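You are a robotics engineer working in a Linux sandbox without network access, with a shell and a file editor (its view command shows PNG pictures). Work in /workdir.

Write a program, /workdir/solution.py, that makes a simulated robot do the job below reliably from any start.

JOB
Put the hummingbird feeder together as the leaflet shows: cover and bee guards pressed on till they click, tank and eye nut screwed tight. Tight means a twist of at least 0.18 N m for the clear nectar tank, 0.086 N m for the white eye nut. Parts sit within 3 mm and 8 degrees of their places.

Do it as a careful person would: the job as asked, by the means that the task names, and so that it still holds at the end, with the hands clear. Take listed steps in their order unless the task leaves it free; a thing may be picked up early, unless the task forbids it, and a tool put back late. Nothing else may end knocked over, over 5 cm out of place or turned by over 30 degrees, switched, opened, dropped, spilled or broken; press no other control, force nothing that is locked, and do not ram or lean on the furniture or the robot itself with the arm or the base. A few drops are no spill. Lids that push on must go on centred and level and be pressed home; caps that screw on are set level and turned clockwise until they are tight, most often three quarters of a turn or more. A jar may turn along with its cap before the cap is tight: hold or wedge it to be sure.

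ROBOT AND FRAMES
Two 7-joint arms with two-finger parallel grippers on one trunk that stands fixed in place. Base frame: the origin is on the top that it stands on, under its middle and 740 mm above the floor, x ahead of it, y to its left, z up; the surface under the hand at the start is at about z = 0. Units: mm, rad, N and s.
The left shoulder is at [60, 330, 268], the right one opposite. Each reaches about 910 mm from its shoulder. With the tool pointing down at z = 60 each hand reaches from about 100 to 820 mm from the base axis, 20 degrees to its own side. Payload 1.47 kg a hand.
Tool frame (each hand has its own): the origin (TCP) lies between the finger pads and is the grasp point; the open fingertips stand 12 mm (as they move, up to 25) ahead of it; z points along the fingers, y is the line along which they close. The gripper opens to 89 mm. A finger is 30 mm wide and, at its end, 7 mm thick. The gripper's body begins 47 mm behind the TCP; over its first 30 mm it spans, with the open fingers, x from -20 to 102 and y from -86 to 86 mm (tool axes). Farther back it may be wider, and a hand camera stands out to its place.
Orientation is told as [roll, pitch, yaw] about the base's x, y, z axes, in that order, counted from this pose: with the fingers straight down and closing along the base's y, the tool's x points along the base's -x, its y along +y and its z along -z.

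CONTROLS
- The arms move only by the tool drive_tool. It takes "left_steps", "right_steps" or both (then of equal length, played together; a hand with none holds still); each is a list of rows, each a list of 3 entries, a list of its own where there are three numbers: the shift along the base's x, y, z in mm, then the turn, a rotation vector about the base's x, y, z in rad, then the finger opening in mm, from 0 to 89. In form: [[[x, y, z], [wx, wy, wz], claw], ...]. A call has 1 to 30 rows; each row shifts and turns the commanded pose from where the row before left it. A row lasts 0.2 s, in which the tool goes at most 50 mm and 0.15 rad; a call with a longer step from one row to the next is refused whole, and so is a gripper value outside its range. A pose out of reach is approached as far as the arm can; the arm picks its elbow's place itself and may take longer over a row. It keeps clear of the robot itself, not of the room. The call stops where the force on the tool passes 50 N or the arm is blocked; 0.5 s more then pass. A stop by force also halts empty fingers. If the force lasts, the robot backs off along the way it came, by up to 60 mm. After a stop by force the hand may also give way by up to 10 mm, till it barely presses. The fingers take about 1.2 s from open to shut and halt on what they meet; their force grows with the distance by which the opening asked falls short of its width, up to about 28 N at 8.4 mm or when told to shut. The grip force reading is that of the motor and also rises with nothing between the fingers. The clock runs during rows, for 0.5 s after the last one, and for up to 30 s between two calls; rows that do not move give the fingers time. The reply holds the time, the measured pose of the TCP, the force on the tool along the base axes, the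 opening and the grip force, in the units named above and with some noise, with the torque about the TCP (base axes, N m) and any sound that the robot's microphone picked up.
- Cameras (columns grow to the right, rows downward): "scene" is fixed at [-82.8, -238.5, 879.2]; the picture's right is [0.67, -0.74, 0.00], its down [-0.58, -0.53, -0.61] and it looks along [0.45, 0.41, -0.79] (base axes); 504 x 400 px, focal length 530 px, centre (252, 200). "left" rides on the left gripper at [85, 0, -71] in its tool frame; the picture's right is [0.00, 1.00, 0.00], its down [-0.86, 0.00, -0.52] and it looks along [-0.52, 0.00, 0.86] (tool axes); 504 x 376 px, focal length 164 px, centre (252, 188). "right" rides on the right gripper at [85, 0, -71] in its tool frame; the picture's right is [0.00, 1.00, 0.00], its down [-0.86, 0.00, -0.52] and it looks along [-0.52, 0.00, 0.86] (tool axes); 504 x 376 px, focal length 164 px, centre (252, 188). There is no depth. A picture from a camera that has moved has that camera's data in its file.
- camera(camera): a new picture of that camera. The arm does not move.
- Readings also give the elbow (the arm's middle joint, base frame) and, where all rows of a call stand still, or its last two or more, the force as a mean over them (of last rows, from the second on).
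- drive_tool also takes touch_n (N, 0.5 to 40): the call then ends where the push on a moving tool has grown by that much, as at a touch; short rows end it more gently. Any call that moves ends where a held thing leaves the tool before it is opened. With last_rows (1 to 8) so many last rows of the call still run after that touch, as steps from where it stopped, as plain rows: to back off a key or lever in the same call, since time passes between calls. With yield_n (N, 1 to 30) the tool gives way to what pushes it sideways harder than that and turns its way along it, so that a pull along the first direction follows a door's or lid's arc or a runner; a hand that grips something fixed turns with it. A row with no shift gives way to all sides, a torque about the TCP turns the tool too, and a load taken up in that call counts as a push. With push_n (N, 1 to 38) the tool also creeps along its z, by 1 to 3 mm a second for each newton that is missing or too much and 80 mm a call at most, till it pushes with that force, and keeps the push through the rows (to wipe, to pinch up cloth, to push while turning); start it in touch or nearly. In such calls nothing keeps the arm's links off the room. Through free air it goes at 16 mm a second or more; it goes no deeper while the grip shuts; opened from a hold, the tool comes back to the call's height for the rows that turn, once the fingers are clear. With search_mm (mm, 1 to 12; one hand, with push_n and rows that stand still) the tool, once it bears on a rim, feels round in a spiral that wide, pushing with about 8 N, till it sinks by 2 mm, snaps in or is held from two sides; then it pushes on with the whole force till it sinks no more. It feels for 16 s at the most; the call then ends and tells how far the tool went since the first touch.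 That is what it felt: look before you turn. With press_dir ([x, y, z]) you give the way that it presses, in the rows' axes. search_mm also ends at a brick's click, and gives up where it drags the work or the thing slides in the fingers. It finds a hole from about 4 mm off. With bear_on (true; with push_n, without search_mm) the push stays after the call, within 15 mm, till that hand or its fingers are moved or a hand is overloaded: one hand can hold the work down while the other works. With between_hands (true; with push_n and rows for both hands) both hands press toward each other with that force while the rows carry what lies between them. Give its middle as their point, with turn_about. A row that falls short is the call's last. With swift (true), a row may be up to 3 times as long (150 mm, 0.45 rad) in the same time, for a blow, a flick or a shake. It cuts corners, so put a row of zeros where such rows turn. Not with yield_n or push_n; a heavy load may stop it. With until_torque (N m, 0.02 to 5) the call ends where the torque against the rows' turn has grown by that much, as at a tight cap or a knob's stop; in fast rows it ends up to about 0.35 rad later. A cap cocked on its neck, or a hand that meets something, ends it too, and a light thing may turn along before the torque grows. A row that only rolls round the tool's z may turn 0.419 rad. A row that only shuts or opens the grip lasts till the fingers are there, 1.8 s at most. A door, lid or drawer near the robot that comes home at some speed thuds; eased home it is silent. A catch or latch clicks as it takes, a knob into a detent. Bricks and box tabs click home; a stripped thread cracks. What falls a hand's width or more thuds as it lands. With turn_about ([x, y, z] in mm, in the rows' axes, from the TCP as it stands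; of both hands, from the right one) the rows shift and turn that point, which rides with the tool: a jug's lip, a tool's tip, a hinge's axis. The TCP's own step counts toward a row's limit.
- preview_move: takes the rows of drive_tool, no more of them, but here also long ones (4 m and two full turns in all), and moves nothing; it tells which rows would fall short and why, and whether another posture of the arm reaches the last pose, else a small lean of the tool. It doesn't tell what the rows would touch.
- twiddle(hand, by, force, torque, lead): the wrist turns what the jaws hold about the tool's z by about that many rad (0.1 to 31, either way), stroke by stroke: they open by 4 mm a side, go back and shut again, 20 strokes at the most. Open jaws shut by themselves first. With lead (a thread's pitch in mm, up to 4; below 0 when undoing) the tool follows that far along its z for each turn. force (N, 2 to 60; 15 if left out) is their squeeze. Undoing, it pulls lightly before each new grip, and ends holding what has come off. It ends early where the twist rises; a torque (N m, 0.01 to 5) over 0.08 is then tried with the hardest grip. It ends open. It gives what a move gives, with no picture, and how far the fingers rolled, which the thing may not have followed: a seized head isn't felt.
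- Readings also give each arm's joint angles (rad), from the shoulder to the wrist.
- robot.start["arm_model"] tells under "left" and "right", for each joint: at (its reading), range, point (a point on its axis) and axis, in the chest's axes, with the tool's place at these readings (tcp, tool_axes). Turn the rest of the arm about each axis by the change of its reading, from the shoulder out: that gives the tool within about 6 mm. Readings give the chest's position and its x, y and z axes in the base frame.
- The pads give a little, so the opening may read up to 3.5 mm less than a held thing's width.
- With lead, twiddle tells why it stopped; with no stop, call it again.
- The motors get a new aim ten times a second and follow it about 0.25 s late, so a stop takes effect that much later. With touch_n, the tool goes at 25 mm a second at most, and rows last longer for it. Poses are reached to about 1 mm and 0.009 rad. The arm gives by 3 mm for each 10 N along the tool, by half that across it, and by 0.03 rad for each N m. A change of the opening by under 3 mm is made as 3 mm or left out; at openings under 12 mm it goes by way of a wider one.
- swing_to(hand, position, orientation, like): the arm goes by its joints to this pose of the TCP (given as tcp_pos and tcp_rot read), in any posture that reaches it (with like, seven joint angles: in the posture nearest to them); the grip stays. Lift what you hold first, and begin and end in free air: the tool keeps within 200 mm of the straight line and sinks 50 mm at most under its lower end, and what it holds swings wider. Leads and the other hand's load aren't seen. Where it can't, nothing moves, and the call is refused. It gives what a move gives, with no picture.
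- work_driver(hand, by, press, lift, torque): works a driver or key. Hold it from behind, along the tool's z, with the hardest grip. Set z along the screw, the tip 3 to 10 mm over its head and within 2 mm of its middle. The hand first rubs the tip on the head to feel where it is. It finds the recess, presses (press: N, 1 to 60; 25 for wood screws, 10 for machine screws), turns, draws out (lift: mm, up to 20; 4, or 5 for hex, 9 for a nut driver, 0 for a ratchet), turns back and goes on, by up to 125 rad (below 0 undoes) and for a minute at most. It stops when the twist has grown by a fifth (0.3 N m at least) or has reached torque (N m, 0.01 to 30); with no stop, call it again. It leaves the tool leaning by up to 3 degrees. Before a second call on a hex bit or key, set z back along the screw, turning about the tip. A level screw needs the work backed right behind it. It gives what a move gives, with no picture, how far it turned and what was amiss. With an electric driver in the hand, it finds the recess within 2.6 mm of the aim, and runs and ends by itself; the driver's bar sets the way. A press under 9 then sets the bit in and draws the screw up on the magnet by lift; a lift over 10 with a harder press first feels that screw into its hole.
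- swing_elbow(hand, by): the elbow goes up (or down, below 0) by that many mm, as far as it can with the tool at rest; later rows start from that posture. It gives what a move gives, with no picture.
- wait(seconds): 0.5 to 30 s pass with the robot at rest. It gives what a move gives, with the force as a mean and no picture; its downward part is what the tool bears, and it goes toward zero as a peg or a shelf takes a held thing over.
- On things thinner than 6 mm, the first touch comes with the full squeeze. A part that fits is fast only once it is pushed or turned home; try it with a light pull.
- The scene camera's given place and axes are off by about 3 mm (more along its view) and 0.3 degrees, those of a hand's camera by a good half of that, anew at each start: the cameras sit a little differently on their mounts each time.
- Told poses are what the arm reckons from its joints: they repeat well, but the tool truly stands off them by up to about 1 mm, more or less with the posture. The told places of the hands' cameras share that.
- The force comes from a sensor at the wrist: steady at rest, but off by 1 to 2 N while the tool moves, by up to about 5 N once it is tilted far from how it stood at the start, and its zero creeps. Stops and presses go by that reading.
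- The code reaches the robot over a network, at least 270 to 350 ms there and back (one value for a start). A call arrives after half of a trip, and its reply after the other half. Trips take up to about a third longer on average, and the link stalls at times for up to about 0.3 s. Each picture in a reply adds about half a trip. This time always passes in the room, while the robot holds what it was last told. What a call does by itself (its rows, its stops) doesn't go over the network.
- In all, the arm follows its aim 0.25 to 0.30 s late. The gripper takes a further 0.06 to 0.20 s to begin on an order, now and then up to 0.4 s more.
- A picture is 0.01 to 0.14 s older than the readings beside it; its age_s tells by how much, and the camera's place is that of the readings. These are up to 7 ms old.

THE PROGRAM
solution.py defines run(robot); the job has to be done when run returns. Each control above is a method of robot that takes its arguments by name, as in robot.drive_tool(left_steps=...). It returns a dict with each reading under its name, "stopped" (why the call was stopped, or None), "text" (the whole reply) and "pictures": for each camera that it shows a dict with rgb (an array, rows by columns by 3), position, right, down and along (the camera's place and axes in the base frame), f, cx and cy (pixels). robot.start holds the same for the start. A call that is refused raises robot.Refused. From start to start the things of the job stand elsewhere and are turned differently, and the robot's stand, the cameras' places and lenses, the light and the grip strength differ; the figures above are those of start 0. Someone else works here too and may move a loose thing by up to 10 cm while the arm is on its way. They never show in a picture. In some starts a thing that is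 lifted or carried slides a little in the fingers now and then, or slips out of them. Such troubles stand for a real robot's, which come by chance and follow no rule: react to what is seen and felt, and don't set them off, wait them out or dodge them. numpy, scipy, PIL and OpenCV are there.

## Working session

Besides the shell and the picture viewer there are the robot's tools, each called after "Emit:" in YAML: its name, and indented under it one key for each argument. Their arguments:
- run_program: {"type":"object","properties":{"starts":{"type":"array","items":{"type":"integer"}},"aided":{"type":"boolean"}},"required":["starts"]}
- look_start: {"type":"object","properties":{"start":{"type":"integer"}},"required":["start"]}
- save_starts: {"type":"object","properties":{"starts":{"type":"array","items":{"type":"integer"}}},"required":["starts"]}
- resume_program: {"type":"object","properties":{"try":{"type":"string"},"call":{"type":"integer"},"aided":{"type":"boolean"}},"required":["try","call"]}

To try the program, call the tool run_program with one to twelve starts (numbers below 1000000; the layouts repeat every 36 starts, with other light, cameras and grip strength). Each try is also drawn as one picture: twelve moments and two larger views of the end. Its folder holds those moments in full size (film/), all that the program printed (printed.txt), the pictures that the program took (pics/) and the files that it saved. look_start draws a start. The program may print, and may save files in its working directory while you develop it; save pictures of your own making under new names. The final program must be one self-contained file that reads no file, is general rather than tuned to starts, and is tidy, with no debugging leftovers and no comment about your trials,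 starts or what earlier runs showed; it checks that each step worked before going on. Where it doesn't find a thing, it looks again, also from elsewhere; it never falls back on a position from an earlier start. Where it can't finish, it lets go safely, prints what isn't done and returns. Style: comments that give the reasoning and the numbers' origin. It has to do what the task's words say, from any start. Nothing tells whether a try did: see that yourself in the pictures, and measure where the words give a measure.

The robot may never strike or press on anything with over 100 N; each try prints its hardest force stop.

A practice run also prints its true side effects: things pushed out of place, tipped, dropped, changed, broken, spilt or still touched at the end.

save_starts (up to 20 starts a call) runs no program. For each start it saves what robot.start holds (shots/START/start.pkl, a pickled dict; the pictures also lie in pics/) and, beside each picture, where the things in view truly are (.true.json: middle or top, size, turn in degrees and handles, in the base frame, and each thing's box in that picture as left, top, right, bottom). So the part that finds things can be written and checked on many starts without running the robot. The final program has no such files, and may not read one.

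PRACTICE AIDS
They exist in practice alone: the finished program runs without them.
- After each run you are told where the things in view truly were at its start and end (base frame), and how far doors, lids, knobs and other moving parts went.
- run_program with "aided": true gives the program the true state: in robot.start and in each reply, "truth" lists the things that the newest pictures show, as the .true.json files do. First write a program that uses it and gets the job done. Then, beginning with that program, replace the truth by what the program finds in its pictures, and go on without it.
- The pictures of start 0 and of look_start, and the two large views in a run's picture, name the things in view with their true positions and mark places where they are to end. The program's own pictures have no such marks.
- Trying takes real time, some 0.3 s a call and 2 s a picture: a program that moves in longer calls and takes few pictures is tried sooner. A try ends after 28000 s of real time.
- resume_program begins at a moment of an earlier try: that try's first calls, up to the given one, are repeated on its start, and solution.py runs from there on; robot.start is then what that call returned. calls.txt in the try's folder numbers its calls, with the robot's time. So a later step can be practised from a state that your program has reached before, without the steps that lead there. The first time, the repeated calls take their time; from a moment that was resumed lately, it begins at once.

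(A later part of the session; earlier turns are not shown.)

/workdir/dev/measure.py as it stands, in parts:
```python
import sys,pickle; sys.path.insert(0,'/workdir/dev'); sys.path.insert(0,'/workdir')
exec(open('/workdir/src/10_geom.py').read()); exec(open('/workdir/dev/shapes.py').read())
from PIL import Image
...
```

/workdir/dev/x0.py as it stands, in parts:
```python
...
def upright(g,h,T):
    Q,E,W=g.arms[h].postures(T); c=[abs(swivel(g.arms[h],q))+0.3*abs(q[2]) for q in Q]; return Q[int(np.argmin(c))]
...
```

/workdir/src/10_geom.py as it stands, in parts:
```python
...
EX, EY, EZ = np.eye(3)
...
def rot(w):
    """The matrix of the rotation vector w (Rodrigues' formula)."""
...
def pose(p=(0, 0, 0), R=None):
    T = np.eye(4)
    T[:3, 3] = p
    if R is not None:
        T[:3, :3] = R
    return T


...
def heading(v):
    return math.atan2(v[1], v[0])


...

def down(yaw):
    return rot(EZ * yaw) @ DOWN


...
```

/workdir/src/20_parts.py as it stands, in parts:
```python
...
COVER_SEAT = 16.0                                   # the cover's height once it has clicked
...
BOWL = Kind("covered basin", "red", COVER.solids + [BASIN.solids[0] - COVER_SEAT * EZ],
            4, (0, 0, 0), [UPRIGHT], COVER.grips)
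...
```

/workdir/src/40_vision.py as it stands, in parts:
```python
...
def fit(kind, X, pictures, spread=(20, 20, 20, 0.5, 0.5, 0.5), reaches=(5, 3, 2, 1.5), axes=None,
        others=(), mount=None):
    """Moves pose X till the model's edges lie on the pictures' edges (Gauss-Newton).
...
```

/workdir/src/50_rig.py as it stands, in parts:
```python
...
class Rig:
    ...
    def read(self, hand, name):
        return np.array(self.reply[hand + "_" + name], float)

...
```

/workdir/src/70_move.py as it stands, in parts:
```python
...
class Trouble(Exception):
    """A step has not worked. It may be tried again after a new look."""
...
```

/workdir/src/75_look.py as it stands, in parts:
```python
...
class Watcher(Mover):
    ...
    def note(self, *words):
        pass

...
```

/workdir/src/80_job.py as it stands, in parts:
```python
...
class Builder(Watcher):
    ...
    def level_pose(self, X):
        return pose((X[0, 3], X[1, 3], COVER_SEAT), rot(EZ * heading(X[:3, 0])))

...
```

```bash
cd /workdir && cat src/60_plan.py
```

```text
# ======================================================================================
# Planning: what is in the way, how to get past it and how to take hold of a part
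# ======================================================================================

FAR = 40.0          # gaps wider than this are not worked out
RAILING = 240.0     # the railing and its posts stand about 260 mm behind the leaflet's foot
# The leaflet stands like a tent; this is its front and back.
TENT = Kind("leaflet", "paper", LEAFLET.solids + [box(150, 215, -210, 210, 0, 262)], 1, (0, 0, 0), [])


class Room:
    """All that a hand, its load and its arm have to keep clear of."""

    def __init__(self, rig, things, leaflet):
        self.rig, self.leaflet = rig, leaflet
        self.things = list(things) + ([] if leaflet is None else [Thing(TENT, leaflet)])
        self.middles = np.array([t.middle for t in self.things]).reshape(-1, 3)
        self.radii = np.array([t.kind.radius for t in self.things])
        fixed = MAST + [c for arm in rig.arms.values()
                        for c in arm.column() + [(arm.shoulder, arm.shoulder, 85.0)]]
        self.balls = np.array([np.r_[p, radius] for a, b, radius in fixed
                               for p in np.linspace(a, b, 2 + int(norm(b - a) / 30))])

    def behind(self, points):
        """How far the points are from the railing."""
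        return np.inf if self.leaflet is None else RAILING - apply(inv(self.leaflet), points)[..., 0]

    def gap(self, X, boxes):
        """The distance between boxes at pose X and the things, the railing or the robot's stand."""
        to_local = inv(X)
        gap = min(FAR, np.min(self.behind(apply(X, box_corners(boxes)))),
                  (box_distances(boxes, apply(to_local, self.balls[:, :3])) - self.balls[:, 3]).min())
        near = box_distances(boxes, apply(to_local, self.middles)) < self.radii + FAR
        for k in np.nonzero(near.any(0))[0]:
            thing = self.things[k]
            cloud = apply(to_local @ thing.X, thing.kind.cloud)
            # The leaflet is measured less well than the parts, and its points lie farther apart.
            gap = min(gap, box_distances(boxes[near[:, k]], cloud).min() - 10 * (thing.kind is TENT))
        return float(gap)

    def hand_gap(self, T, opening, shut_to=None):
        """As gap, for the hand. Its body is known less exactly than its fingers, by 4 mm."""
        boxes = hand_boxes(opening, shut_to)
        boxes[-len(HAND_BOXES):] += (-4, 4) * 3
        return self.gap(T, boxes) if lowest(T, boxes) > 1 else -1.0

    def arm_clear(self, hand, q):
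        for a, b, radius in self.rig.arms[hand].capsules(q)[1:4]:
            if min(a[2], b[2], np.min(self.behind(np.array([a, b])))) < radius + 5:
                return False
            for k in np.nonzero(segment_distances(a, b, self.middles) < self.radii + radius + 10)[0]:
                thing = self.things[k]
                if segment_distances(a, b, apply(thing.X, thing.kind.cloud)).min() < radius + 10:
                    return False
        return True

    def posture(self, hand, T):
        q = self.rig.arms[hand].posture(T)
        return q if q is not None and self.arm_clear(hand, q) else None

    def laden_gap(self, T, opening, load):
        """As hand_gap, for a hand with what it holds (load may be None)."""
        gap = self.hand_gap(T, opening)
        if load is None:
            return gap
        X = T @ inv(load.G)
        return min(gap, self.gap(X, load.kind.box), apply(X, load.kind.hull)[:, 2].min() + 2)

    def allows(self, hand, T, opening, load=None):
        return self.posture(hand, T) is not None and self.laden_gap(T, opening, load) > 12

    def routes(self, hand, start, q, goal, opening, load=None):
        """Free ways from start (in posture q) to goal, the lowest first: up, over and down.

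        The way over is an arc about the shoulder, so it neither crosses the arm's foot nor winds
        up the last joint. Each way is a list of legs."""
        arm = self.rig.arms[hand]
        end = self.posture(hand, goal)
        if end is None:
            return

        def gap(T):
            return self.laden_gap(T, opening, load)

        def leg(a, b, margin):
            reach = max(a[1], b[1])
            n = math.ceil(max(norm((b - a)[:3] * (reach, 1, 1)) / 35,
                              (abs((b - a)[0] + (b - a)[3]) + norm((b - a)[4:])) / 0.14))
            poses = [arm.pose_at(*v) for v in np.linspace(a, b, n + 1)[1:]]
            if (all(gap(T) > margin for T in poses)
                    and all(self.posture(hand, T) is not None for T in poses[::-2])):
                return poses
            return None

        a, b = arm.polar(start, q), arm.polar(goal, end)
        # The ends may lie closer to things than the way between them.
        margin_a, margin_b = (min(12, gap(T) - 1.5) for T in (start, goal))
        if norm(start[:3, 3] - goal[:3, 3]) < 130:
            straight = leg(a, b, min(margin_a, margin_b))
            if straight is not None:
                yield [straight or [goal]]
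        for z in max(a[2], b[2]) + np.array([0, 25, 50, 80, 120, 170, 230, 300]):
            up, over = np.r_[a[:2], z, a[3:]], np.r_[b[:2], z, b[3:]]
            first, last = leg(a, up, margin_a), leg(over, b, margin_b)
            if first is None or last is None:
                continue
            for radius in (None, 480, 340, 170):
                corners = [up, over] if radius is None else [
                    up, np.r_[a[0], radius, z, a[3], 0, 0], np.r_[b[0], radius, z, b[3], 0, 0], over]
                legs = []
                for u, v in zip(corners, corners[1:]):
                    legs.append(leg(u, v, 14))
                    if legs[-1] is None:
                        break
                else:
                    yield [poses for poses in [first] + legs + [last] if poses] or [[goal]]
                    break


def lowest(T, boxes):
    return float((box_corners(boxes) @ T[2, :3]).min() + T[2, 3])


def backed(T, by):
    """The tool's pose T drawn back along its fingers."""
    return shifted(T, -by * T[:3, 2])


def open_for(width):
    """The opening that leaves 6 mm on each side of a part."""
    return min(89.0, width + 12)


class Grasps:
    """All ways to hold one kind of part: each grip, from each side in steps of 7.5 degrees, at
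    several places on the pads. G is the tool's pose in the part's frame."""

    made = {}

    @classmethod
    def of(cls, kind):
        if kind not in cls.made:
            cls.made[kind] = cls(kind)
        return cls.made[kind]

    def __init__(self, kind):
        self.kind, self.checked = kind, {}
        rows = []
        ways = itertools.product(kind.grips, (1, -1), np.arange(48) * PI / 24)
        for (middle, axis, width, reach, cost), sign, angle in ways:
            y = sign * unit(axis)
            z = rot(y * angle) @ (-EZ if abs(y[2]) < 0.5 else EX)
            R = np.c_[np.cross(y, z), y, z]
            # The pad covers the grip by 4 mm at least; its middle, back from the tip, holds best.
            edge = 11 + reach
            for across, depth in itertools.product((0, -5, 5, -9, 9, -edge, edge),
                                                   (4 - reach, 5, 7, 10, 15)):
                G = pose(np.array(middle) - R @ (across, 0, tip_z(width) - depth), R)
                rows.append((G, width, cost + (across / 12) ** 2 + 0.12 * max(0, 10 - depth)
                             + 0.004 * depth))
        self.G, self.width, self.cost = (np.array(x) for x in zip(*rows))
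        self.tips = np.array([tip_z(w) for w in self.width])

    def fits(self, k):
        if k not in self.checked:
            self.checked[k] = clasps(self.kind, self.G[k], self.width[k])
        return self.checked[k]


def clasps(kind, G, width):
    """Whether nothing but the pads' faces touches the part when the hand holds it at G."""
    gaps = box_distances(hand_boxes(open_for(width), width + 3), apply(inv(G), kind.cloud)).min(1)
    return gaps.min() > 0.6


def lean_of(T):
    """The angle between the fingers and straight down."""
    return np.arccos(np.clip(-T[..., 2, 2], -1, 1))


MAX_LEAN = 58 * DEG     # beyond it the wrist comes down to the table


class Seat:
    """A place in the feeder. entry: the height over it at which the part comes free.
    lean: how far the hand may lean there. screwed: the part is turned about the tool's axis."""

    def __init__(self, kind, X, entry, lean=25 * DEG, screwed=False, twins=True):
        self.X, self.entry, self.lean, self.screwed = X, entry, lean, screwed
        self.poses = [X @ S for S in (kind.spins(24) if twins else [np.eye(4)])]

    def bound(self, grasps):
        """For each grasp, the least that it can cost here."""
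        lean = lean_of(grasps.G)
        usable = lean < self.lean
        if self.screwed:
            usable = (lean < DEG) & (np.linalg.norm(grasps.G[:, :2, 3], axis=1) < 0.1)
        return np.where(usable, (lean / (20 * DEG)) ** 2, np.inf)

    def options(self, G, width):
        """(Cost beyond the bound, the part's pose) for a hand that holds the part at G."""
        return [(0.0, X) for X in self.poses]


class Spot:
    """A place on the table, where the part is to lie with direction d pointing down."""

    entry, screwed = 12.0, False

    def __init__(self, kind, d, xy):
        self.kind, self.xy = kind, xy
        self.lie = kind.lie_of(kind.lying(d, 0, xy))[0]
        self.downs = np.array([S[:3, :3] @ d for S in kind.spins(24)])

    def lean(self, G):
        """How far a hand that holds the part at G has to lean for it to lie so."""
        return math.acos(min(1.0, (self.downs @ G[:3, 2]).max()))

    def bound(self, grasps):
        lean = np.arccos(np.clip((grasps.G[:, :3, 2] @ self.downs.T).max(1), -1, 1))
        return (np.minimum(lean, MAX_LEAN) / (50 * DEG)) ** 2 + np.maximum(lean - MAX_LEAN, 0) * 2

    def options(self, G, width):
        """Where the hand can't turn a small part all the way, it lets go where the part will
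        topple the rest, and a little over the table if the fingers would reach it first."""
        kind, small = self.kind, self.kind.radius < 35
        lie = self.downs[(self.downs @ G[:3, 2]).argmax()]
        lean, axis = angle_between(lie, G[:3, 2]), unit(np.cross(lie, G[:3, 2]))
        boxes, least = hand_boxes(open_for(width), width), max(0.0, lean - MAX_LEAN)
        best = (np.inf, None, None)
        for short in np.arange(least, min(lean, 75 * DEG) + 1e-6, 6 * DEG):
            d, beyond = (rot(axis * a) @ lie for a in (short, short + 12 * DEG))
            if short > 0 and not (small and kind.falls_to(beyond) == self.lie):
                break
            drop = max(0.0, 2.0 - lowest(kind.lying(d, 0, self.xy) @ G, boxes))
            cost = 2 * (short - least) + 0.25 * drop
            if drop <= (12 if small else 0) and cost < best[0]:
                best = (cost, d, drop)
        cost, d, drop = best
        return [] if d is None else [(cost, shifted(kind.lying(d, k * PI / 12, self.xy), drop * EZ))
                                     for k in range(24)]


class Plan:
    """With which hand and grasp a part is taken (tool pose: pick) and where it is let go."""

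    def __init__(self, cost, hand, G, width, pick, rest, goal):
        self.cost, self.hand, self.G, self.width = cost, hand, G, width
        self.pick, self.rest, self.goal = pick, rest, goal


class Planner:
    """Searches the grasps of one part with one hand, from the most promising on."""

    def __init__(self, room, hand, kind):
        self.room, self.hand, self.kind, self.arm = room, hand, kind, room.rig.arms[hand]
        self.reached, self.checks = {}, 0

    def arm_cost(self, poses):
        """The cost of the postures for poses, kept for others within a few mm and degrees."""
        key = np.round(np.array(poses)[:, :3, 1:] * (15, 15, 1 / 25)).astype(int).tobytes()
        if key not in self.reached:
            cost = 0.0
            for T in poses:
                q = self.room.posture(self.hand, T)
                if q is None:
                    cost = np.inf
                    break
                # Near a joint's end, stretched, or with a straight wrist, it moves less surely.
                cost = max(cost, 0.1 * (q[6] / 2.9) ** 2 + 0.8 * (q[6] / 2.9) ** 10
                           + 4 * max(0, q[3] - 2.9) + 2 * max(0, 1.1 - q[3])
                           + 2 * abs(q[4]) * max(0, 0.5 - abs(q[5])))
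            self.reached[key] = cost
        return self.reached[key]

    def hand_cost(self, poses, width):
        self.checks += 1
        cost = 0.0
        for T in poses:
            gap = self.room.hand_gap(T, open_for(width), width)
            if gap < 1.0:
                return np.inf
            cost = max(cost, 0.12 * (4 - gap))
        return cost

    def best_rest(self, goal, G, width, below=np.inf, like=None):
        """The cheapest pose in which to leave the part at the goal: (cost, pose). It costs a
        little to differ from the pose like."""
        ranked = []
        for k, (cost, X) in enumerate(goal.options(G, width)):
            T = X @ G
            cost += self.arm_cost([T, shifted(T, (goal.entry + 45) * EZ)])
            if like is not None:
                cost += 0.5 * norm(rotvec(inv(like) @ X)) + 0.01 * norm((X - like)[:3, 3])
            if goal.screwed:        # wound up for a long first stroke
                cost += 0.3 * abs(self.arm.polar(T)[3] - 2.2)
            ranked.append((cost, k, X))
        best = (below, None)
        for cost, _, X in sorted(ranked):
            if cost >= best[0]:
                break
            cost += self.hand_cost([X @ G, shifted(X @ G, goal.entry * EZ)], width)
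            if cost < best[0]:
                best = (cost, X)
        return best if best[1] is not None else (np.inf, None)

    def plan(self, X, goals, barred=()):
        """The cheapest plan from pose X to one of the goals (all of one type), or None.
        barred: tool poses at which the part is not to be taken again."""
        grasps, best = Grasps.of(self.kind), None
        picks = np.array([X @ S for S in self.kind.spins(24)])[:, None] @ grasps.G
        up = picks[..., 2, :]
        tips = (up[..., 3] + up[..., 2] * grasps.tips - 15 * np.abs(up[..., 0])
                - (grasps.width / 2 + 13) * np.abs(up[..., 1]))
        lean = lean_of(picks)
        bounds = np.where((lean < MAX_LEAN) & (tips > 1.4),
                          (lean / (50 * DEG)) ** 2 + 0.15 * np.maximum(0, 2.5 - tips), np.inf)
        fixed = grasps.cost + goals[0].bound(grasps)
        total = fixed + bounds.min(0)
        for k in np.argsort(total):
            below = np.inf if best is None else best.cost - 0.03
            if total[k] >= below or self.checks > (3000 if best is None else 600):
                break
            G, width = grasps.G[k], grasps.width[k]
            ranked = sorted((bounds[v, k] + self.arm_cost([T, backed(T, 70)]), v)
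                            for v, T in enumerate(picks[:, k]) if bounds[v, k] < np.inf)
            if fixed[k] + ranked[0][0] >= below or not grasps.fits(k):
                continue
            cost, pick = below - fixed[k], None
            for least, v in ranked:
                T = picks[v, k]
                if least < cost and all(norm(rotvec(inv(B) @ T)) > 0.3 for B in barred):
                    total_cost = least + self.hand_cost([T, shifted(T, 20 * EZ)], width)
                    if total_cost < cost:
                        cost, pick = total_cost, T
            if pick is None:
                continue
            for goal in goals:
                below = np.inf if best is None else best.cost
                more, rest = self.best_rest(goal, G, width, below - fixed[k] - cost)
                if rest is not None:
                    best = Plan(fixed[k] + cost + more, self.hand, G, width, pick, rest, goal)
        return best
```

```bash
cd /workdir && cat src/75_look.py dev/log.py dev/r1.py dev/replay.py
```

```text
# ======================================================================================
# Looking
# ======================================================================================

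# Azimuth from the shoulder (degrees, toward the arm's own side), radius and outward lean. The
# upright views cover the table up to the arm's foot, the leaning ones all that it can reach.
SURVEY = ((55, 380, 0), (55, 540, 0.5), (5, 540, 0.5), (5, 380, 0), (-45, 380, 0), (-45, 540, 0.5))
TABLE_MIDDLE = np.array([350.0, 0, 0])


class Watcher(Mover):
    """Takes the hand cameras to where they see what is needed."""

    def __init__(self, robot):
        super().__init__(robot)
        self.feeder = None          # the covered basin, once the cover is on
        self.calibrated = set()

    def picture(self, hand):
        picture = self.rig.picture(hand)
        load = self.state(hand)[1]
        if load is not None:
            self.check_load(load, picture)
            picture.own.append((load.kind.mesh, picture.tool @ inv(load.G)))
        return picture

    def check_load(self, load, picture):
        """Sees whether the part has slid or pivoted between the pads, and follows it if so."""
        T, kind = picture.tool, load.kind
        if self.rig.opening(load.hand) < load.width - 5:
            raise Trouble(f"the {kind.name} has slipped out")
        X = T @ inv(load.G)
        Y, found = fit(kind, X, [picture], (1.5, 0.3, 3, 0.01, 0.1, 0.02), (4, 2, 1.5), T[:3, :3])
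        self.note("held", kind.name, T[:3, :3].T @ (apply(Y, kind.middle) - apply(X, kind.middle)),
                  T[:3, :3].T @ rotvec(Y @ inv(X)) / DEG, round(found, 2))

    def note(self, *words):
        pass

    def find_leaflet(self):
        rig, shots = self.rig, self.rig.robot.start["pictures"]
        pictures = [Picture(shots[h], rig.shapes(), rig.tool(h), rig.opening(h), rig.mounts[h]) for h in HANDS]
        self.scene.leaflet = find_leaflet(pictures + [Picture(shots["scene"], rig.shapes())])

    def survey(self, turn=0.0):
        """Looks the whole table over with both hands, then closer wherever a patch is in doubt."""
        scene, pictures = self.scene, []
        for hand in HANDS:
            arm = self.rig.arms[hand]
            self.rig.asked[hand] = 89.0
            for azimuth, radius, lean in SURVEY:
                for z, less in itertools.product((300, HIGH), (0, 70, 140)):
                    T = arm.pose_at(arm.side * azimuth * DEG + turn, radius - less, z, 0, 0, -lean)
                    if self.room().allows(hand, T, 89):
                        if self.visit(hand, T):
                            pictures.append(self.picture(hand))
                        break
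        if scene.leaflet is None:
            scene.leaflet = find_leaflet(pictures)
        scene.chart_table(pictures)
        scene.update(pictures, TABLE_MIDDLE, 900)
        for colour, near in list(scene.hints):
            if any(kind.colour == colour for kind in scene.missing()):
                self.look_round(near)

    def visit(self, hand, T):
        """As travel, but gives False where there is no way."""
        self.step_aside(other(hand))
        self.aside.discard(hand)
        return self.follow_route(hand, T)

    def viewpoints(self, hand, near, clear, like=None):
        """Pairs of tool poses from which the camera sees a place from two sides, the TCP at least
        `clear` away from it. The first is nearly over it. The second has it between the fingers,
        if possible with the tool turned like the pose given."""
        room, arm, (opening, load) = self.room(), self.rig.arms[hand], self.state(hand)
        azimuth = heading(near - arm.shoulder)
        turns = [arm.pose_at(azimuth, 0, 0, roll, 0, lean)[:3, :3]
                 for lean in (0, -0.4, 0.4, -0.8, 0.8) for roll in (0, 1.5, -1.5, 2.6, -2.6)]
        ways = [] if like is None else [(more, like[:3, :3]) for more in (0, 25, 60)]
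        for more, R in ways + list(itertools.product((0, 60, 130, 230), turns)):
            T = backed(pose(near, R), clear + more)
            flat = rot(align(R[:, 2], -EZ)) @ R
            offsets = [(-85, 0), (-60, 60), (-60, -60), (0, 75), (0, -75)]
            if load is not None and load.kind.radius > 35:     # a wide load hides what is under it
                T, offsets = shifted(T, flat @ (-95, 0, 0)), [(0, 70), (0, -70)]
            if room.allows(hand, T, opening, load):
                for x, y in offsets:
                    U = shifted(T, flat @ (x, y, 0))
                    if room.allows(hand, U, opening, load):
                        yield U, T
                        break

    def look(self, hand, near, size, clear, like=None, past=()):
        """Two or more close pictures that show a place of that size; past: things that may hide it."""
        pictures, others = [], [t for t in self.scene.things if t not in past]
        if self.state(hand)[1] is None:
            self.rig.asked[hand] = 89.0
        for pair in itertools.islice(self.viewpoints(hand, near, clear, like), 6):
            pictures += [self.picture(hand) for T in pair if self.visit(hand, T)]
            if len(self.scene.views(near + 0.5 * size * PROBES, pictures, others)) > 1:
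                return pictures
        raise Trouble(f"the {hand} hand can't get a view")

    def look_round(self, near):
        """Brings what is known round a place up to date, with whichever hand gets there."""
        for hand in sorted(HANDS, key=lambda h: abs(norm(near - self.rig.arms[h].shoulder) - 520)):
            try:
                self.scene.update(self.look(hand, near * (1, 1, 0) + 10 * EZ, 20, 130), near, 220)
                return
            except Trouble:
                continue

    def inspect(self, hand, thing, like=None):
        """Measures a loose thing from close by; False if it is no longer there."""
        top = apply(thing.X, thing.kind.hull)[:, 2].max()
        clear = max(top - thing.middle[2] + 55, 1.3 * thing.kind.radius)
        pictures = self.look(hand, thing.middle, thing.kind.radius, clear, like, [thing])
        self.scene.update(pictures, thing.middle, 180, thing)
        return thing in self.scene.things

    def calibrate(self, hand, thing):
        """A camera sits up to 3 mm off its told place. That error turns with the hand while the
        basin stays, so pictures from all round it tell the two apart."""
        arm, pictures = self.rig.arms[hand], []
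        self.rig.asked[hand] = 89.0
        near = thing.middle
        top = max(apply(t.X, t.kind.hull)[:, 2].max() for t in self.feeder_parts() + [thing])
        for roll, back in ((-2.4, 0), (-1.2, 75), (0, 0), (1.2, 75), (2.4, 0)):
            for z in top + np.array([80, 130, 200]):
                T = pose((near[0], near[1], z), arm.pose_at(heading(near - arm.shoulder), 0, 0, roll)[:3, :3])
                T = T @ pose((-back, 0, 0))
                if self.room().allows(hand, T, 89):
                    if self.visit(hand, T):
                        pictures.append(self.picture(hand))
                    break
        others = [t for t in self.scene.things if t is not thing]
        mount = self.rig.mounts[hand]
        X, found = fit(thing.kind, thing.X, pictures, (5, 5, 0.7, 0.004, 0.004, 0.1), others=others)
        if len(pictures) < 3 or found < 0.4:
            raise Trouble(f"the {hand} camera could not be calibrated")
        X, found = fit(thing.kind, X, pictures, (5, 5, 0.3, 0.004, 0.004, 0.1), (3, 2, 1.5), None, others, mount)
        self.note("mount", hand, mount * (1, 1, 1, 1000, 1000, 1000), found, len(pictures))
        self.calibrated.add(hand)

    def feeder_parts(self):
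        return [t for t in self.scene.things if t.seat is not None or t is self.feeder]

    def set_feeder(self, X):
        self.feeder.X = X
        for thing in self.scene.things:
            if thing.seat is not None:
                thing.X = X @ thing.seat

    def measure_feeder(self, pictures):
        """Finds the feeder again, since pushing drags it. Once the hat hides the cover, the hat
        stands in for it. Gives whether it was found."""
        scene, parts = self.scene, self.feeder_parts()
        mark = next((t for t in parts if t.kind is HAT), self.feeder)
        others = [t for t in scene.things if t is not mark and (t not in parts or mark is self.feeder)]
        spread = (4, 4, 1.0, 0.003, 0.003, 0.1) if mark is self.feeder else (4, 4, 2, 0.03, 0.03, 0.001)
        X, found = fit(mark.kind, mark.X, pictures, spread, others=others)
        self.note("feeder", mark.kind.name, X, found)
        if found < 0.65:
            near = mark.middle
            guesses = [turned(mark.X, a * EZ, near) for a in np.arange(-45, 45, 6 if mark.kind.fold else 90) * DEG * bool(mark.kind.fold)]
            loose = [t for t in others if t not in parts]
            for _, Y in match(mark.kind, guesses, near, 120, scene.masks(mark.kind, near, pictures, loose))[:3]:
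                shift = Y @ inv(mark.X)
                moved = [Thing(t.kind, shift @ t.X) for t in others if t in parts]
                Y, better = fit(mark.kind, Y, pictures, spread, others=loose + moved)
                if better > found:
                    X, found = Y, better
            self.note("feeder again", X, found)
        if found < 0.5:
            return False
        if mark is self.feeder:
            self.set_feeder(X)
        else:
            self.set_feeder(shifted(self.feeder.X, (X - mark.X)[:3, 3] * (1, 1, 0)))
        return True


import time, pickle, traceback
np.set_printoptions(precision=2,suppress=True,linewidth=170)
def swivel(arm,q):
    e,w,T=arm.frames(q); d=unit(w-arm.shoulder); up=unit(EZ-d*d[2]); v=e-arm.shoulder; v=v-d*(v@d)
    return math.atan2(v@np.cross(d,up),v@up)
LOG=open('log.txt','w'); NOTES=open('notes.txt','w'); NC=[0]; T0=time.time(); REC=open('record.pkl','wb')
def pack(r):
    r=dict(r); r['pictures']={k:dict(v,rgb=cv2.imencode('.png',np.asarray(v['rgb']))[1]) for k,v in (r.get('pictures') or {}).items()}; return r
_call=Rig.call
def call(self,control,**k):
    t=time.time()
    if NC[0]==0: pickle.dump(pack(self.robot.start),REC)
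    try: raw=getattr(self.robot,control)(**k)
    except self.robot.Refused as e:
        NC[0]+=1; pickle.dump((control,str(e)),REC); print(NC[0],control,'REFUSED',e,file=LOG); raise
    pickle.dump((control,pack(raw)),REC); REC.flush()
    class Once:
        def __getattr__(s,n): return lambda **k: raw
    robot,self.robot=self.robot,Once()
    try: r=_call(self,control,**k)
    finally: self.robot=robot
    NC[0]+=1
    hs=[h for h in HANDS if h+'_steps' in k or k.get('hand')==h or k.get('camera')==h] or HANDS
    for h in hs:
        extra=[l.replace('the force on the tool changed by as much as was asked','touch').split('; the commanded')[0][:200] for l in r['text'].split('\n') if not any(w in l for w in('tcp_','contact_force','ft_torque','opening:','finger_force','joint angles','_elbow','chest','clock','mean force','joints allow'))]
        opts={a:b for a,b in k.items() if not a.endswith('_steps') and a not in('hand','camera','press_dir')}
        if control in('camera','preview_move'): print(NC[0],control[:3],h[0],[e for e in extra if e not in('taken','every row is in reach')] or '',file=LOG)
        else: print(NC[0],control[:3],h[0],len(k.get(h+'_steps',[])),opts or '','p',r[h+'_tcp_pos'],'r',np.array(r[h+'_tcp_rot']),'F',r[h+'_contact_force'],'Tz',r[h+'_ft_torque'][2],'op',r[h+'_opening'],'sw',round(swivel(self.arms[h],r[h+'_joint angles'])/DEG),'q7',r[h+'_joint angles'][6],extra or '',file=LOG)
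    LOG.flush(); return r
Rig.call=call
def show(X): return f"{X[:3,3].round(1)} yaw {heading(X[:3,0])/DEG:.1f} tilt {angle_between(X[:3,2],EZ)/DEG:.1f}"
def fmt(w):
    if isinstance(w,np.ndarray) and w.shape==(4,4): return show(w)
    if isinstance(w,Plan): return f"{w.hand} {type(w.goal).__name__} cost {w.cost:.2f} w {w.width} lean {lean_of(w.pick)/DEG:.0f}>{lean_of(w.rest@w.G)/DEG:.0f} to {w.rest[:3,3].round()}"
    if isinstance(w,(float,np.floating)): return f"{w:.2f}"
    return str(w)
def note(self,*words):
    for f in (NOTES,LOG): print(f'#{NC[0]} {time.time()-T0:.0f}s',*map(fmt,words),file=f); f.flush()
Watcher.note=note
def spy(cls,name,after):
    f=getattr(cls,name)
    def g(self,*a,**k):
        r=f(self,*a,**k); after(self,r,*a); return r
    setattr(cls,name,g)
spy(Watcher,'survey',lambda s,r,*a:note(s,'survey',[k.name for k in s.scene.missing()],' '.join(f"{t.kind.name.split()[-1][:3]}{t.kind.lie_of(t.X)[0]}:{t.rating:.2f}" for t in s.scene.things if t.kind is not BOWL)))
spy(Watcher,'inspect',lambda s,r,h,t,*a:note(s,'inspect',t.kind.name,r,t.X,getattr(t,'marks',''),len(s.scene.things)))
_T=Trouble.__init__
def _ti(self,*a): _T(self,*a); note(None,'TROUBLE',*a)
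Trouble.__init__=_ti
def run(robot):
    b=Builder(robot)
    try: b.build()
    except Exception: traceback.print_exc(file=LOG); LOG.flush(); print(traceback.format_exc()[-600:])
# python3 dev/replay.py RUN_DIR [stop_call] : replays recorded replies through the present src; leaves b (Builder)
import os,sys,pickle,glob,cv2
sys.path.insert(0,'/workdir')
RUN=os.path.abspath(sys.argv[1]); STOP=int(sys.argv[2]) if len(sys.argv)>2 else 10**9
os.makedirs('/tmp/rp',exist_ok=True); os.chdir('/tmp/rp')
for f in sorted(glob.glob('/workdir/src/*.py'))+['/workdir/dev/log.py']: exec(compile(open(f).read(),f,'exec'))
class End(BaseException): pass
def unpack(r):
    r=dict(r); r['pictures']={k:dict(v,rgb=cv2.imdecode(v['rgb'],1)) for k,v in r['pictures'].items()}; return r
class Replay:
    class Refused(Exception): pass
    def __init__(s): s.f=open(RUN+'/record.pkl','rb'); s.start=unpack(pickle.load(s.f)); s.n=0
    def __getattr__(s,name):
        def f(**k):
            if s.n>=STOP: raise End('stop')
            try: c,r=pickle.load(s.f)
            except EOFError: raise End('eof')
            s.n+=1
            if c!=name: raise End(f'diverged at {s.n}: {name} vs {c}')
            if isinstance(r,str): raise s.Refused(r)
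            return unpack(r)
        return f
b=Builder(Replay())
try: b.build()
except End as e: print('replay ended:',e); TB=sys.exc_info()[2]
except Exception: traceback.print_exc(); TB=sys.exc_info()[2]
os.chdir('/workdir')
def frame(name):
    tb=TB; out=None
    while tb:
        if tb.tb_frame.f_code.co_name==name: out=tb.tb_frame.f_locals
        tb=tb.tb_next
    return out
def overlay(pics,items,path='v/a.png',size=400,zoom=1.3):
    tiles=[]; h=size//2
    for p in pics:
        kind,X=items[0]; c=p.project(apply(X,kind.middle)); d=(apply(X,kind.middle)-p.eye)@p.axes[:,2]; s=h/(max(kind.radius,22)/d*p.f*zoom)
        M=np.array([[s,0,h-s*c[0]],[0,s,h-s*c[1]]]); im=cv2.warpAffine(p.rgb,M,(size,size),flags=cv2.INTER_CUBIC); im=(np.clip(im/255,0,1)**.7*255).astype(np.uint8)
        for kind,X in items:
            _,uv,_,o=model_edges(kind,X,p,[],kind.creases)
            for (u,v),oo in zip(uv*s+M[:,2],o):
                if 0<=u<size-1 and 0<=v<size-1: im[int(v+.5),int(u+.5)]=(0,255,255) if oo else (255,0,255)
        tiles.append(im)
    im=np.concatenate(tiles,1)[...,::-1]
    if path: cv2.imwrite(path,im)
    return im
if len(sys.argv)>3: exec(sys.argv[3])
```

```bash
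cd /workdir && cat src/80_job.py
```

```text
# ======================================================================================
# The job
# ======================================================================================

class Step:
    """One picture of the leaflet. seats: the part's poses on the cover. entry, lean: see Seat.
    clicks: it has to be pressed home. torque (N m), push (N): how it is screwed tight."""

    def __init__(self, kind, seats, entry, lean=25 * DEG, clicks=False, torque=0.0, push=0.0):
        self.kind, self.seats, self.entry, self.lean = kind, seats, entry, lean
        self.clicks, self.torque, self.push = clicks, torque, push


def four_seats(radius, z):
    return [spin(EZ, k * PI / 2) @ pose((radius, 0, z)) for k in range(4)]


# Heights are those at which the parts came to rest. The torques are 1.5 times those asked for.
# The feeder turns on the table at about 16 mm times the push, which sets the pushes.
STEPS = [Step(COVER, [np.eye(4)], 10, clicks=True),
         Step(PERCH, four_seats(SOCKET_AT, DECK), 13, 32 * DEG),
         Step(FLOWER, four_seats(TUBE_AT, DECK), 20),
         Step(GUARD, four_seats(TUBE_AT, DECK + 11.2), 9, clicks=True),
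         Step(TANK, [pose(DECK * EZ)], 20, torque=0.27, push=20),
         Step(HAT, [pose((DECK + TANK_TOP - 14) * EZ)], 50),
         Step(MOAT, [pose((DECK + TANK_TOP + 16) * EZ)], 33),
         Step(NUT, [pose((DECK + TANK_TOP + 38) * EZ)], 12, torque=0.13, push=12)]

# The finished feeder's outline from above, perches included.
FOOTPRINT = np.concatenate([COVER.cloud] + [apply(S, PERCH.cloud) for S in STEPS[1].seats])[:, :2]
FOOTPRINT = FOOTPRINT[np.linalg.norm(FOOTPRINT, axis=1) > 64]
FOOTPRINT = FOOTPRINT[np.unique(np.round(FOOTPRINT / 3), axis=0, return_index=True)[1]]


def beside_feeder(thing, X):
    """How far, seen from above, a thing lies from the finished feeder with its cover at X."""
    cloud = apply(inv(X) @ thing.X, thing.kind.cloud)[:, :2]
    cloud = cloud[np.linalg.norm(cloud, axis=1) < 150]
    return float(np.linalg.norm(cloud[:, None] - FOOTPRINT, axis=2).min()) if len(cloud) else FAR


class Builder(Watcher):
    """Puts the feeder together."""

    def __init__(self, robot):
        super().__init__(robot)
        self.barred = []        # tool poses at which a grip has failed
        self.yaw = 0.0          # that the cover is to get

    # ---- What to do next -------------------------------------------------------------

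    def base(self):
        """The basin, with or without its cover."""
        return self.feeder or self.find(BASIN)[0]

    def cover_pose(self):
        if self.feeder is not None:
            return self.feeder.X
        return pose(self.base().X[:3, 3] + COVER_SEAT * EZ, rot(EZ * self.yaw))

    def find(self, kind):
        """The loose parts of a kind, the best seen first; looks the table over if none is known."""
        for turn in (0.0, 0.35, -0.35):
            if self.scene.loose(kind):
                break
            self.survey(turn)
        if not self.scene.loose(kind):
            raise Trouble(f"no {kind.name} is to be found")
        return sorted(self.scene.loose(kind), key=lambda t: -t.rating)

    def free_seats(self, step):
        if step.kind is COVER:
            return [] if self.feeder else step.seats
        taken = [t.seat for t in self.feeder_parts() if t.kind is step.kind]
        return [S for S in step.seats if all(norm((S - T)[:3, 3]) > 10 for T in taken)]

    def seats(self, step):
        X = self.cover_pose()
        return [Seat(step.kind, X @ S, step.entry, step.lean, step.torque > 0) for S in self.free_seats(step)]

    def spots(self, kind, hand, count=3):
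        """Free places on the table that this hand reaches, as does a hand that reaches the feeder."""
        scene, arms, feeder = self.scene, self.rig.arms, self.base().middle
        x, y = (a.ravel() for a in np.meshgrid(np.arange(100, 800, 20.0), np.arange(-800, 800, 20.0)))
        places = np.c_[x, y, 0 * x]
        size = kind.radius if kind is not TANK else 30
        free = np.linalg.norm(places - feeder * (1, 1, 0), axis=1) - 130
        for thing in scene.things:
            free = np.minimum(free, box_distances(thing.kind.box, apply(inv(thing.X), places))[0])

        def strain(h, points):
            return np.maximum(np.abs(np.linalg.norm((points - arms[h].shoulder)[..., :2], axis=-1) - 450) - 100, 0)

        fitter = min(HANDS, key=lambda h: strain(h, feeder))
        cost = (np.maximum(size + 90 - free, 0) + 0.5 * (strain(hand, places) + strain(fitter, places))
                + 0.05 * np.linalg.norm(places - feeder, axis=1))
        out = []
        for k in np.argsort(cost):
            if len(out) == count:
                break
            if (free[k] > size + 15 and scene.on_table(places[k], size + 70)
                    and all(norm(places[k] - p) > 70 for p in out)):
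                out.append(places[k])
        return out

    def plan(self, thing, goals_for, hands=HANDS):
        """The cheapest plan of either hand; goals_for(hand) gives the goals."""
        room, best = self.room(thing), None
        for hand in hands:
            goals = goals_for(hand)
            plan = goals and Planner(room, hand, thing.kind).plan(thing.X, goals, self.barred)
            if plan:
                plan.cost += 0.2 * (hand in self.aside) + 0.3 * (hand not in self.calibrated)
                best = plan if best is None or plan.cost < best.cost else best
        return best

    def plan_aside(self, thing, hands=HANDS):
        """A plan to a free place, lying as it is best fitted from, or else a step toward that."""
        kind = thing.kind
        now = kind.lie_of(thing.X)[0]
        lies = sorted(range(len(kind.lies)), key=lambda k: (k > 0, k == now, -kind.lies[k] @ kind.lies[0]))
        for k in lies:
            plan = self.plan(thing, lambda h: [Spot(kind, kind.lies[k], xy) for xy in self.spots(kind, h)], hands)
            if plan:
                return plan
        return None

    def plan_for(self, thing, step):
        plan = step and self.plan(thing, lambda hand: self.seats(step))
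        return plan or self.plan_aside(thing)

    # ---- Taking and letting go -------------------------------------------------------

    def fetch(self, kind, step, among=None):
        """Takes a part of that kind, for the step's seats if it can be, else for a free place."""
        thing, looked = None, None
        for _ in range(8):
            things = [thing] if thing in self.scene.things else among or self.find(kind)
            if kind.count > 1:      # those nearest to the feeder would be in the way later
                things = sorted(things, key=lambda t: norm(t.middle - self.base().middle))
            plans = ((t, self.plan_for(t, step)) for t in things[:kind.count])
            thing, plan = next(((t, p) for t, p in plans if p), (things[0], None))
            self.note("plan", kind.name, thing.X, plan)
            if plan is None:
                if thing.range < CLOSE and looked is not None:
                    break
                self.look_round(thing.middle)
                looked = (None, thing.middle)
            elif isinstance(plan.goal, Seat) and plan.hand not in self.calibrated:
                self.calibrate(plan.hand, self.base())
            elif looked is not None and looked[0] == plan.hand and norm(looked[1] - thing.middle) < 25:
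                self.take(thing, plan)
                return plan
            else:
                looked = (plan.hand, thing.middle)
                if not self.inspect(plan.hand, thing, plan.pick) and among:
                    return None
        raise Trouble(f"there is no way to take the {kind.name}")

    def stand_off(self, kind, G, width):
        """How far back along its fingers the hand is free of a part that it holds at G."""
        nearest = apply(inv(G), kind.hull)[:, 2].min()
        return float(np.clip(tip_z(open_for(width)) - nearest + 6, 12, 45))

    def take(self, thing, plan):
        rig, hand, kind = self.rig, plan.hand, thing.kind
        rig.fingers(hand, open_for(plan.width))
        before = backed(plan.pick, self.stand_off(kind, plan.G, plan.width))
        self.travel(hand, before)
        rig.settle_at(hand, before)
        thing.range = np.inf        # from here on it may have been disturbed
        stopped = rig.drive(hand, [plan.pick], mm=4, touch_n=5)
        if not stopped:
            rig.settle_at(hand, plan.pick, 0.6)
            rig.fingers(hand, 0)
        if stopped or not -4 < rig.opening(hand) - plan.width < 2:
            self.barred.append(plan.pick)
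            rig.fingers(hand, open_for(plan.width))
            rig.drive(hand, [before])
            raise Trouble(f"the grip on the {kind.name} failed")
        # The pads centre the part and square it up; what is left of the hand's error stays.
        off = (inv(plan.pick) @ rig.tool(hand))[:3, 3]
        self.load = Load(hand, kind, plan.G @ pose(off * (1, 0, 1)), plan.width)
        self.scene.things.remove(thing)
        self.move(hand, [shifted(rig.tool(hand), 30 * EZ)], mm=15)

    def let_go(self):
        """Opens the fingers a little and draws them back; gives the part as it was left."""
        rig, load, self.load = self.rig, self.load, None
        thing = Thing(load.kind, rig.tool(load.hand) @ inv(load.G))
        self.scene.things.append(thing)
        rig.fingers(load.hand, open_for(load.width))
        back = backed(rig.tool(load.hand), self.stand_off(load.kind, load.G, load.width))
        rig.drive(load.hand, [back], mm=15)
        return thing

    def lower(self, T, below):
        """Sinks till it touches, at most so far below pose T; gives the height over T."""
        rig, hand = self.rig, self.load.hand
        at = rig.tool(hand)
        stopped = rig.drive(hand, [shifted(at, (T[2, 3] - below - at[2, 3]) * EZ)], mm=1.5, touch_n=3)
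        if stopped and "force on the tool changed" not in stopped:
            raise Trouble(f"setting the {self.load.kind.name} down was stopped ({stopped})")
        return rig.tool(hand)[2, 3] - T[2, 3]

    def bring_over(self, T, height):
        above = shifted(T, height * EZ)
        self.travel(self.load.hand, above)
        self.rig.settle_at(self.load.hand, above)

    def rest_for(self, goals, like):
        """The best pose for the load at one of the goals; of equals, the one most like a pose."""
        load = self.load
        planner = Planner(self.room(), load.hand, load.kind)
        rests = [planner.best_rest(goal, load.G, load.width, like=like) + (goal,) for goal in goals]
        cost, rest, goal = min(rests, key=lambda r: r[0], default=(np.inf, None, None))
        return rest, goal

    def put_down(self, plan=None):
        load, kind = self.load, self.load.kind
        for _ in range(3):
            if plan is None:
                d = kind.lies[max(range(len(kind.lies)), key=lambda k: (k == 0) - Spot(kind, kind.lies[k], (0, 0)).lean(load.G))]
                rest, goal = self.rest_for([Spot(kind, d, xy) for xy in self.spots(kind, load.hand, 6)], None)
            else:
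                rest, goal, plan = plan.rest, plan.goal, None
            if rest is None:
                break
            near, T = apply(rest, kind.middle), rest @ load.G
            pictures = self.look(load.hand, near * (1, 1, 0), 20, T[2, 3] + 60, T)
            self.scene.update(pictures, near, 150)
            rest, goal = self.rest_for([goal], rest)
            if rest is not None and self.room().gap(rest, kind.box) > 5:
                drop = apply(rest, kind.hull)[:, 2].min()
                self.bring_over(rest @ load.G, 10)
                self.lower(rest @ load.G, 0 if drop > 0.2 else 5)
                return self.let_go()
        raise Trouble(f"there is no place for the {kind.name}")

    # ---- Fitting ---------------------------------------------------------------------

    def measure_base(self, hand, like, clear):
        """Looks at the feeder again, and follows it if it has been moved."""
        for _ in range(3):
            base = self.base()
            parts = self.feeder_parts() or [base]
            mark = next((t for t in parts if t.kind is HAT), base)
            near = mark.middle
            pictures = self.look(hand, near, mark.kind.radius, clear(near), like, parts)
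            if self.feeder is None:
                self.scene.update(pictures, near, 200, base)
                found = bool(self.scene.loose(BASIN))
            else:
                found = self.measure_feeder(pictures)
            if found and norm((self.base().middle - near)[:2]) < 25:
                return pictures
        raise Trouble("the feeder is not to be found")

    def fit_on(self, step, plan):
        """Takes the load to its seat and makes it fast."""
        rig, load, hand, kind = self.rig, self.load, plan.hand, step.kind
        rest = plan.rest
        for _ in range(3):
            before = self.cover_pose()
            T = rest @ load.G
            self.measure_base(hand, T, lambda near: T[2, 3] - near[2] + step.entry + 35)
            rest, seat = self.rest_for(self.seats(step), self.cover_pose() @ inv(before) @ rest)
            if rest is None:
                break
            T = rest @ load.G
            self.bring_over(T, step.entry + 6)
            if self.slide_in(step, T):
                place = inv(self.cover_pose()) @ rest
                if step.torque:
                    self.screw(step, T)
                elif step.clicks:
                    self.press(T)
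                self.check_seat(hand, step, self.let_go(), place)
                return
            self.move(hand, [shifted(rig.tool(hand), (T[2, 3] + step.entry + 10 - rig.tool(hand)[2, 3]) * EZ)], mm=5)
        self.put_down()

    def slide_in(self, step, T):
        """Lowers the load into its seat, feeling for the hole if it bears on the rim."""
        proud = {COVER: 7, GUARD: 8, TANK: 12.5, NUT: 9}.get(step.kind, 3.5)
        height = self.lower(T, 6)
        self.note("touch", step.kind.name, height)
        if height > proud:
            self.rig.stand(self.load.hand, 3, push_n=9, search_mm=3, press_dir=[0, 0, -1])
            height = self.rig.tool(self.load.hand)[2, 3] - T[2, 3]
            if height > proud:
                self.rig.drive(self.load.hand, [shifted(self.rig.tool(self.load.hand), 2 * EZ)])
                height = self.lower(T, 6)
            self.note("after search", height)
        return height <= proud

    def press(self, T):
        rig, hand = self.rig, self.load.hand
        heard = len(rig.sounds)
        for push in (15, 22, 30, 38):
            rig.stand(hand, 5, push_n=push, press_dir=[0, 0, -1])
            self.note("press", push, rig.tool(hand)[2, 3] - T[2, 3], rig.sounds[heard:])
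            if any("snap" in s or "click" in s for s in rig.sounds[heard:]):
                rig.drive(hand, [shifted(rig.tool(hand), 0.5 * EZ)])
                return
        raise Trouble(f"the {self.load.kind.name} did not click")

    def screw(self, step, T):
        rig, load, hand = self.rig, self.load, self.load.hand
        arm = rig.arms[hand]

        def room_to_turn():
            return arm.polar(rig.tool(hand), rig.joints(hand))[3] + 2.6

        def twist():
            return rig.read(hand, "ft_torque")[2] - zero

        def turn(angle, count, **options):
            return rig.play(hand, [[[0, 0, 0], [0, 0, -angle], 0]] * count, **options)

        def regrip():
            angle = PI if load.kind.fold else 1.5 * PI
            opening, at = open_for(load.width), rig.tool(hand)
            rig.fingers(hand, opening)
            rig.play(hand, [[[0, 0, 8], [0, 0, 0], opening]] + [[[0, 0, 0], [0, 0, angle / 12], opening]] * 12)
            rig.settle_at(hand, shifted(turned(at, angle * EZ, at[:3, 3]), 1.5 * EZ))
            rig.fingers(hand, 0)

        zero = 0.0
        for _ in range(10):
            stopped = turn(0.1, int(room_to_turn() / 0.1), push_n=8, until_torque=0.4 * step.torque)
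            self.note("stroke", rig.tool(hand)[2, 3] - T[2, 3], twist(), stopped)
            if stopped:
                break
            regrip()
        if room_to_turn() < 0.8:
            regrip()
        for _ in range(12):
            turn(0.02, 3, push_n=step.push)
            self.note("tighten", rig.tool(hand)[2, 3] - T[2, 3], twist())
            if twist() > step.torque:
                return
        raise Trouble(f"the {load.kind.name} did not get tight")

    def check_seat(self, hand, step, thing, place):
        """Looks whether the part sits where it should; if not, it counts as loose again."""
        scene, kind = self.scene, step.kind
        if kind is COVER:
            scene.things.remove(self.base())
            thing.kind, self.feeder = BOWL, thing
            thing.X = self.level_pose(thing.X)
        else:
            thing.seat = place
            thing.X = self.feeder.X @ place
        top = max(apply(t.X, t.kind.hull)[:, 2].max() for t in self.feeder_parts())
        pictures = self.measure_base(hand, self.rig.tool(hand), lambda near: top - near[2] + 55)
        if kind is not COVER:
            others = [t for t in scene.things if t is not thing]
            X, found = fit(kind, thing.X, pictures, (2, 2, 4, 0.1, 0.1, 0.2), (4, 2, 1.5), others=others)
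            self.note("seated", kind.name, (X - thing.X)[:3, 3], kind.turn_between(X, thing.X) / DEG, found)

    def level_pose(self, X):
        return pose((X[0, 3], X[1, 3], COVER_SEAT), rot(EZ * heading(X[:3, 0])))

    def make_room(self):
        """Turns the cover so that the feeder keeps clear of all else, and moves the parts that
        would still end up under it."""
        for _ in range(6):
            base = self.base()
            things = [t for t in self.scene.things if t is not base and t.kind is not COVER]

            def gaps(yaw):
                X = pose(base.X[:3, 3], rot(EZ * yaw))
                return np.array([beside_feeder(t, X) for t in things])

            weights = np.array([1 if t.kind in PARTS else 3 for t in things])
            self.yaw = min(np.arange(0, 90, 5) * DEG, key=lambda yaw: weights @ np.maximum(25 - gaps(yaw), 0) ** 2)
            close = [t for t, gap in zip(things, gaps(self.yaw)) if gap < 10 and t.kind in PARTS]
            if not close:
                return
            plan = self.fetch(close[0].kind, None, close[:1])
            if plan:
                self.put_down(plan)

    def advance(self, step):
        """One try at bringing one part of the step nearer to its seat."""
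        if step.kind is COVER:
            self.make_room()
        plan = self.fetch(step.kind, step)
        if isinstance(plan.goal, Seat):
            self.fit_on(step, plan)
        else:
            self.put_down(plan)

    def build(self):
        self.find_leaflet()
        self.get_ready()
        self.survey()
        for step in STEPS:
            for _ in range(4 * len(step.seats)):
                if self.free_seats(step):
                    self.advance(step)
```

```bash
cd /workdir && python3 - <<'E'
import re
p='src/75_look.py'; s=open(p).read()
old=s[s.index("        mount = self.rig.mounts[hand]\n        X, found = fit(thing.kind, thing.X, pictures, (5, 5, 0.7"):s.index("        self.calibrated.add(hand)")]
new='''        mount, X = self.rig.mounts[hand], upright(thing.X, COVER_SEAT * (thing.kind is BOWL))
        for reaches in ((8, 6, 4), (3, 2, 1.5)):
            X, found = fit(thing.kind, X, pictures, (5, 5, 0.3, 0.002, 0.002, 0.1), reaches, None, others, mount)
        self.note("mount", hand, mount * (1, 1, 1, 1000, 1000, 1000), found, len(pictures), X)
        if len(pictures) < 3 or found < 0.6:
            mount[:] = 0
            raise Trouble(f"the {hand} camera could not be calibrated")
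'''
s=s.replace(old,new); open(p,'w').write(s)
p='src/10_geom.py'; s=open(p).read()
s=s.replace('''def down(yaw):''','''def upright(X, z):
    """Pose X set level at height z."""
    return pose((X[0, 3], X[1, 3], z), rot(EZ * heading(X[:3, 0])))


def down(yaw):''')
open(p,'w').write(s)
p='src/80_job.py'; s=open(p).read()
s=s.replace('''    def level_pose(self, X):
        return pose((X[0, 3], X[1, 3], COVER_SEAT), rot(EZ * heading(X[:3, 0])))

''','').replace("self.level_pose(thing.X)","upright(thing.X, COVER_SEAT)")
open(p,'w').write(s)
E
python3 dev/replay.py runs/019_start0 100000 "
print(open('/tmp/rp/notes.txt').read())
for t in b.scene.things: print(t.kind.name, show(t.X), round(t.rating,2))
"; cat start0/pics/000_scene.true.json 2>/dev/null | head -50
```

```text
replay ended: eof
#56 15s survey ['tank'] bar0:0.82 blo0:0.31 hat0:0.94 cov0:0.84 bas0:0.59 flo0:0.62 flo0:0.64 flo0:0.60 nut1:0.54 flo0:0.52 moa0:0.88 per0:0.54 per0:0.47 per0:0.43 per0:0.37 gua0:0.83 gua1:0.53 gua1:0.51 gua0:0.47
#56 15s plan cover [174.2 534.2   1.2] yaw 59.4 tilt 0.2 left Seat cost 0.88 w 42.0 lean 8>8 to [453. 265.  15.]
#71 16s mount left [ 0.65  1.85  1.03 -1.59 -0.66 -0.74] 0.83 5 [455.8 263.3  -0. ] yaw -5.3 tilt 0.1
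#71 16s plan cover [174.2 534.2   1.2] yaw 59.4 tilt 0.2 left Seat cost 0.58 w 42.0 lean 8>8 to [453. 265.  15.]

wooden bar [247.1 -25.2   1.6] yaw 89.5 tilt 2.4 0.82
wooden block [360.4 643.5   1.3] yaw 83.0 tilt 1.7 0.31
rain hat [372.7 495.6   2. ] yaw -1.2 tilt 0.2 0.94
cover [174.2 534.2   1.2] yaw 59.4 tilt 0.2 0.84
basin [453.4 264.6  -1.5] yaw -3.5 tilt 1.1 0.59
flower [555.9 -34.2   3.6] yaw 32.4 tilt 0.2 0.62
flower [ 359.2 -103.9    0.4] yaw 63.9 tilt 0.6 0.64
flower [424.7 -99.9   0.8] yaw 12.8 tilt 0.5 0.6
eye nut [192.4 349.2  15.4] yaw -102.2 tilt 102.5 0.54
flower [472.4  58.4   1.7] yaw 11.2 tilt 0.2 0.52
ant moat [494.9 515.1   1.5] yaw -4.3 tilt 0.4 0.88
perch [372.5  61.5  13.3] yaw -135.8 tilt 20.5 0.54
perch [216.2 236.1  11.2] yaw 144.0 tilt 21.3 0.47
perch [338.5 191.1  14.8] yaw 28.2 tilt 20.5 0.43
perch [ 41.5 182.   12.1] yaw -32.4 tilt 21.0 0.37
bee guard [ 455.7 -162.2    0.7] yaw 3.0 tilt 0.2 0.83
bee guard [318.2 -56.8   8.1] yaw 83.4 tilt 89.9 0.53
bee guard [422.9 -30.7   9.7] yaw -81.3 tilt 90.2 0.51
bee guard [504.1 -24.1   1.5] yaw -2.0 tilt 0.2 0.47
```

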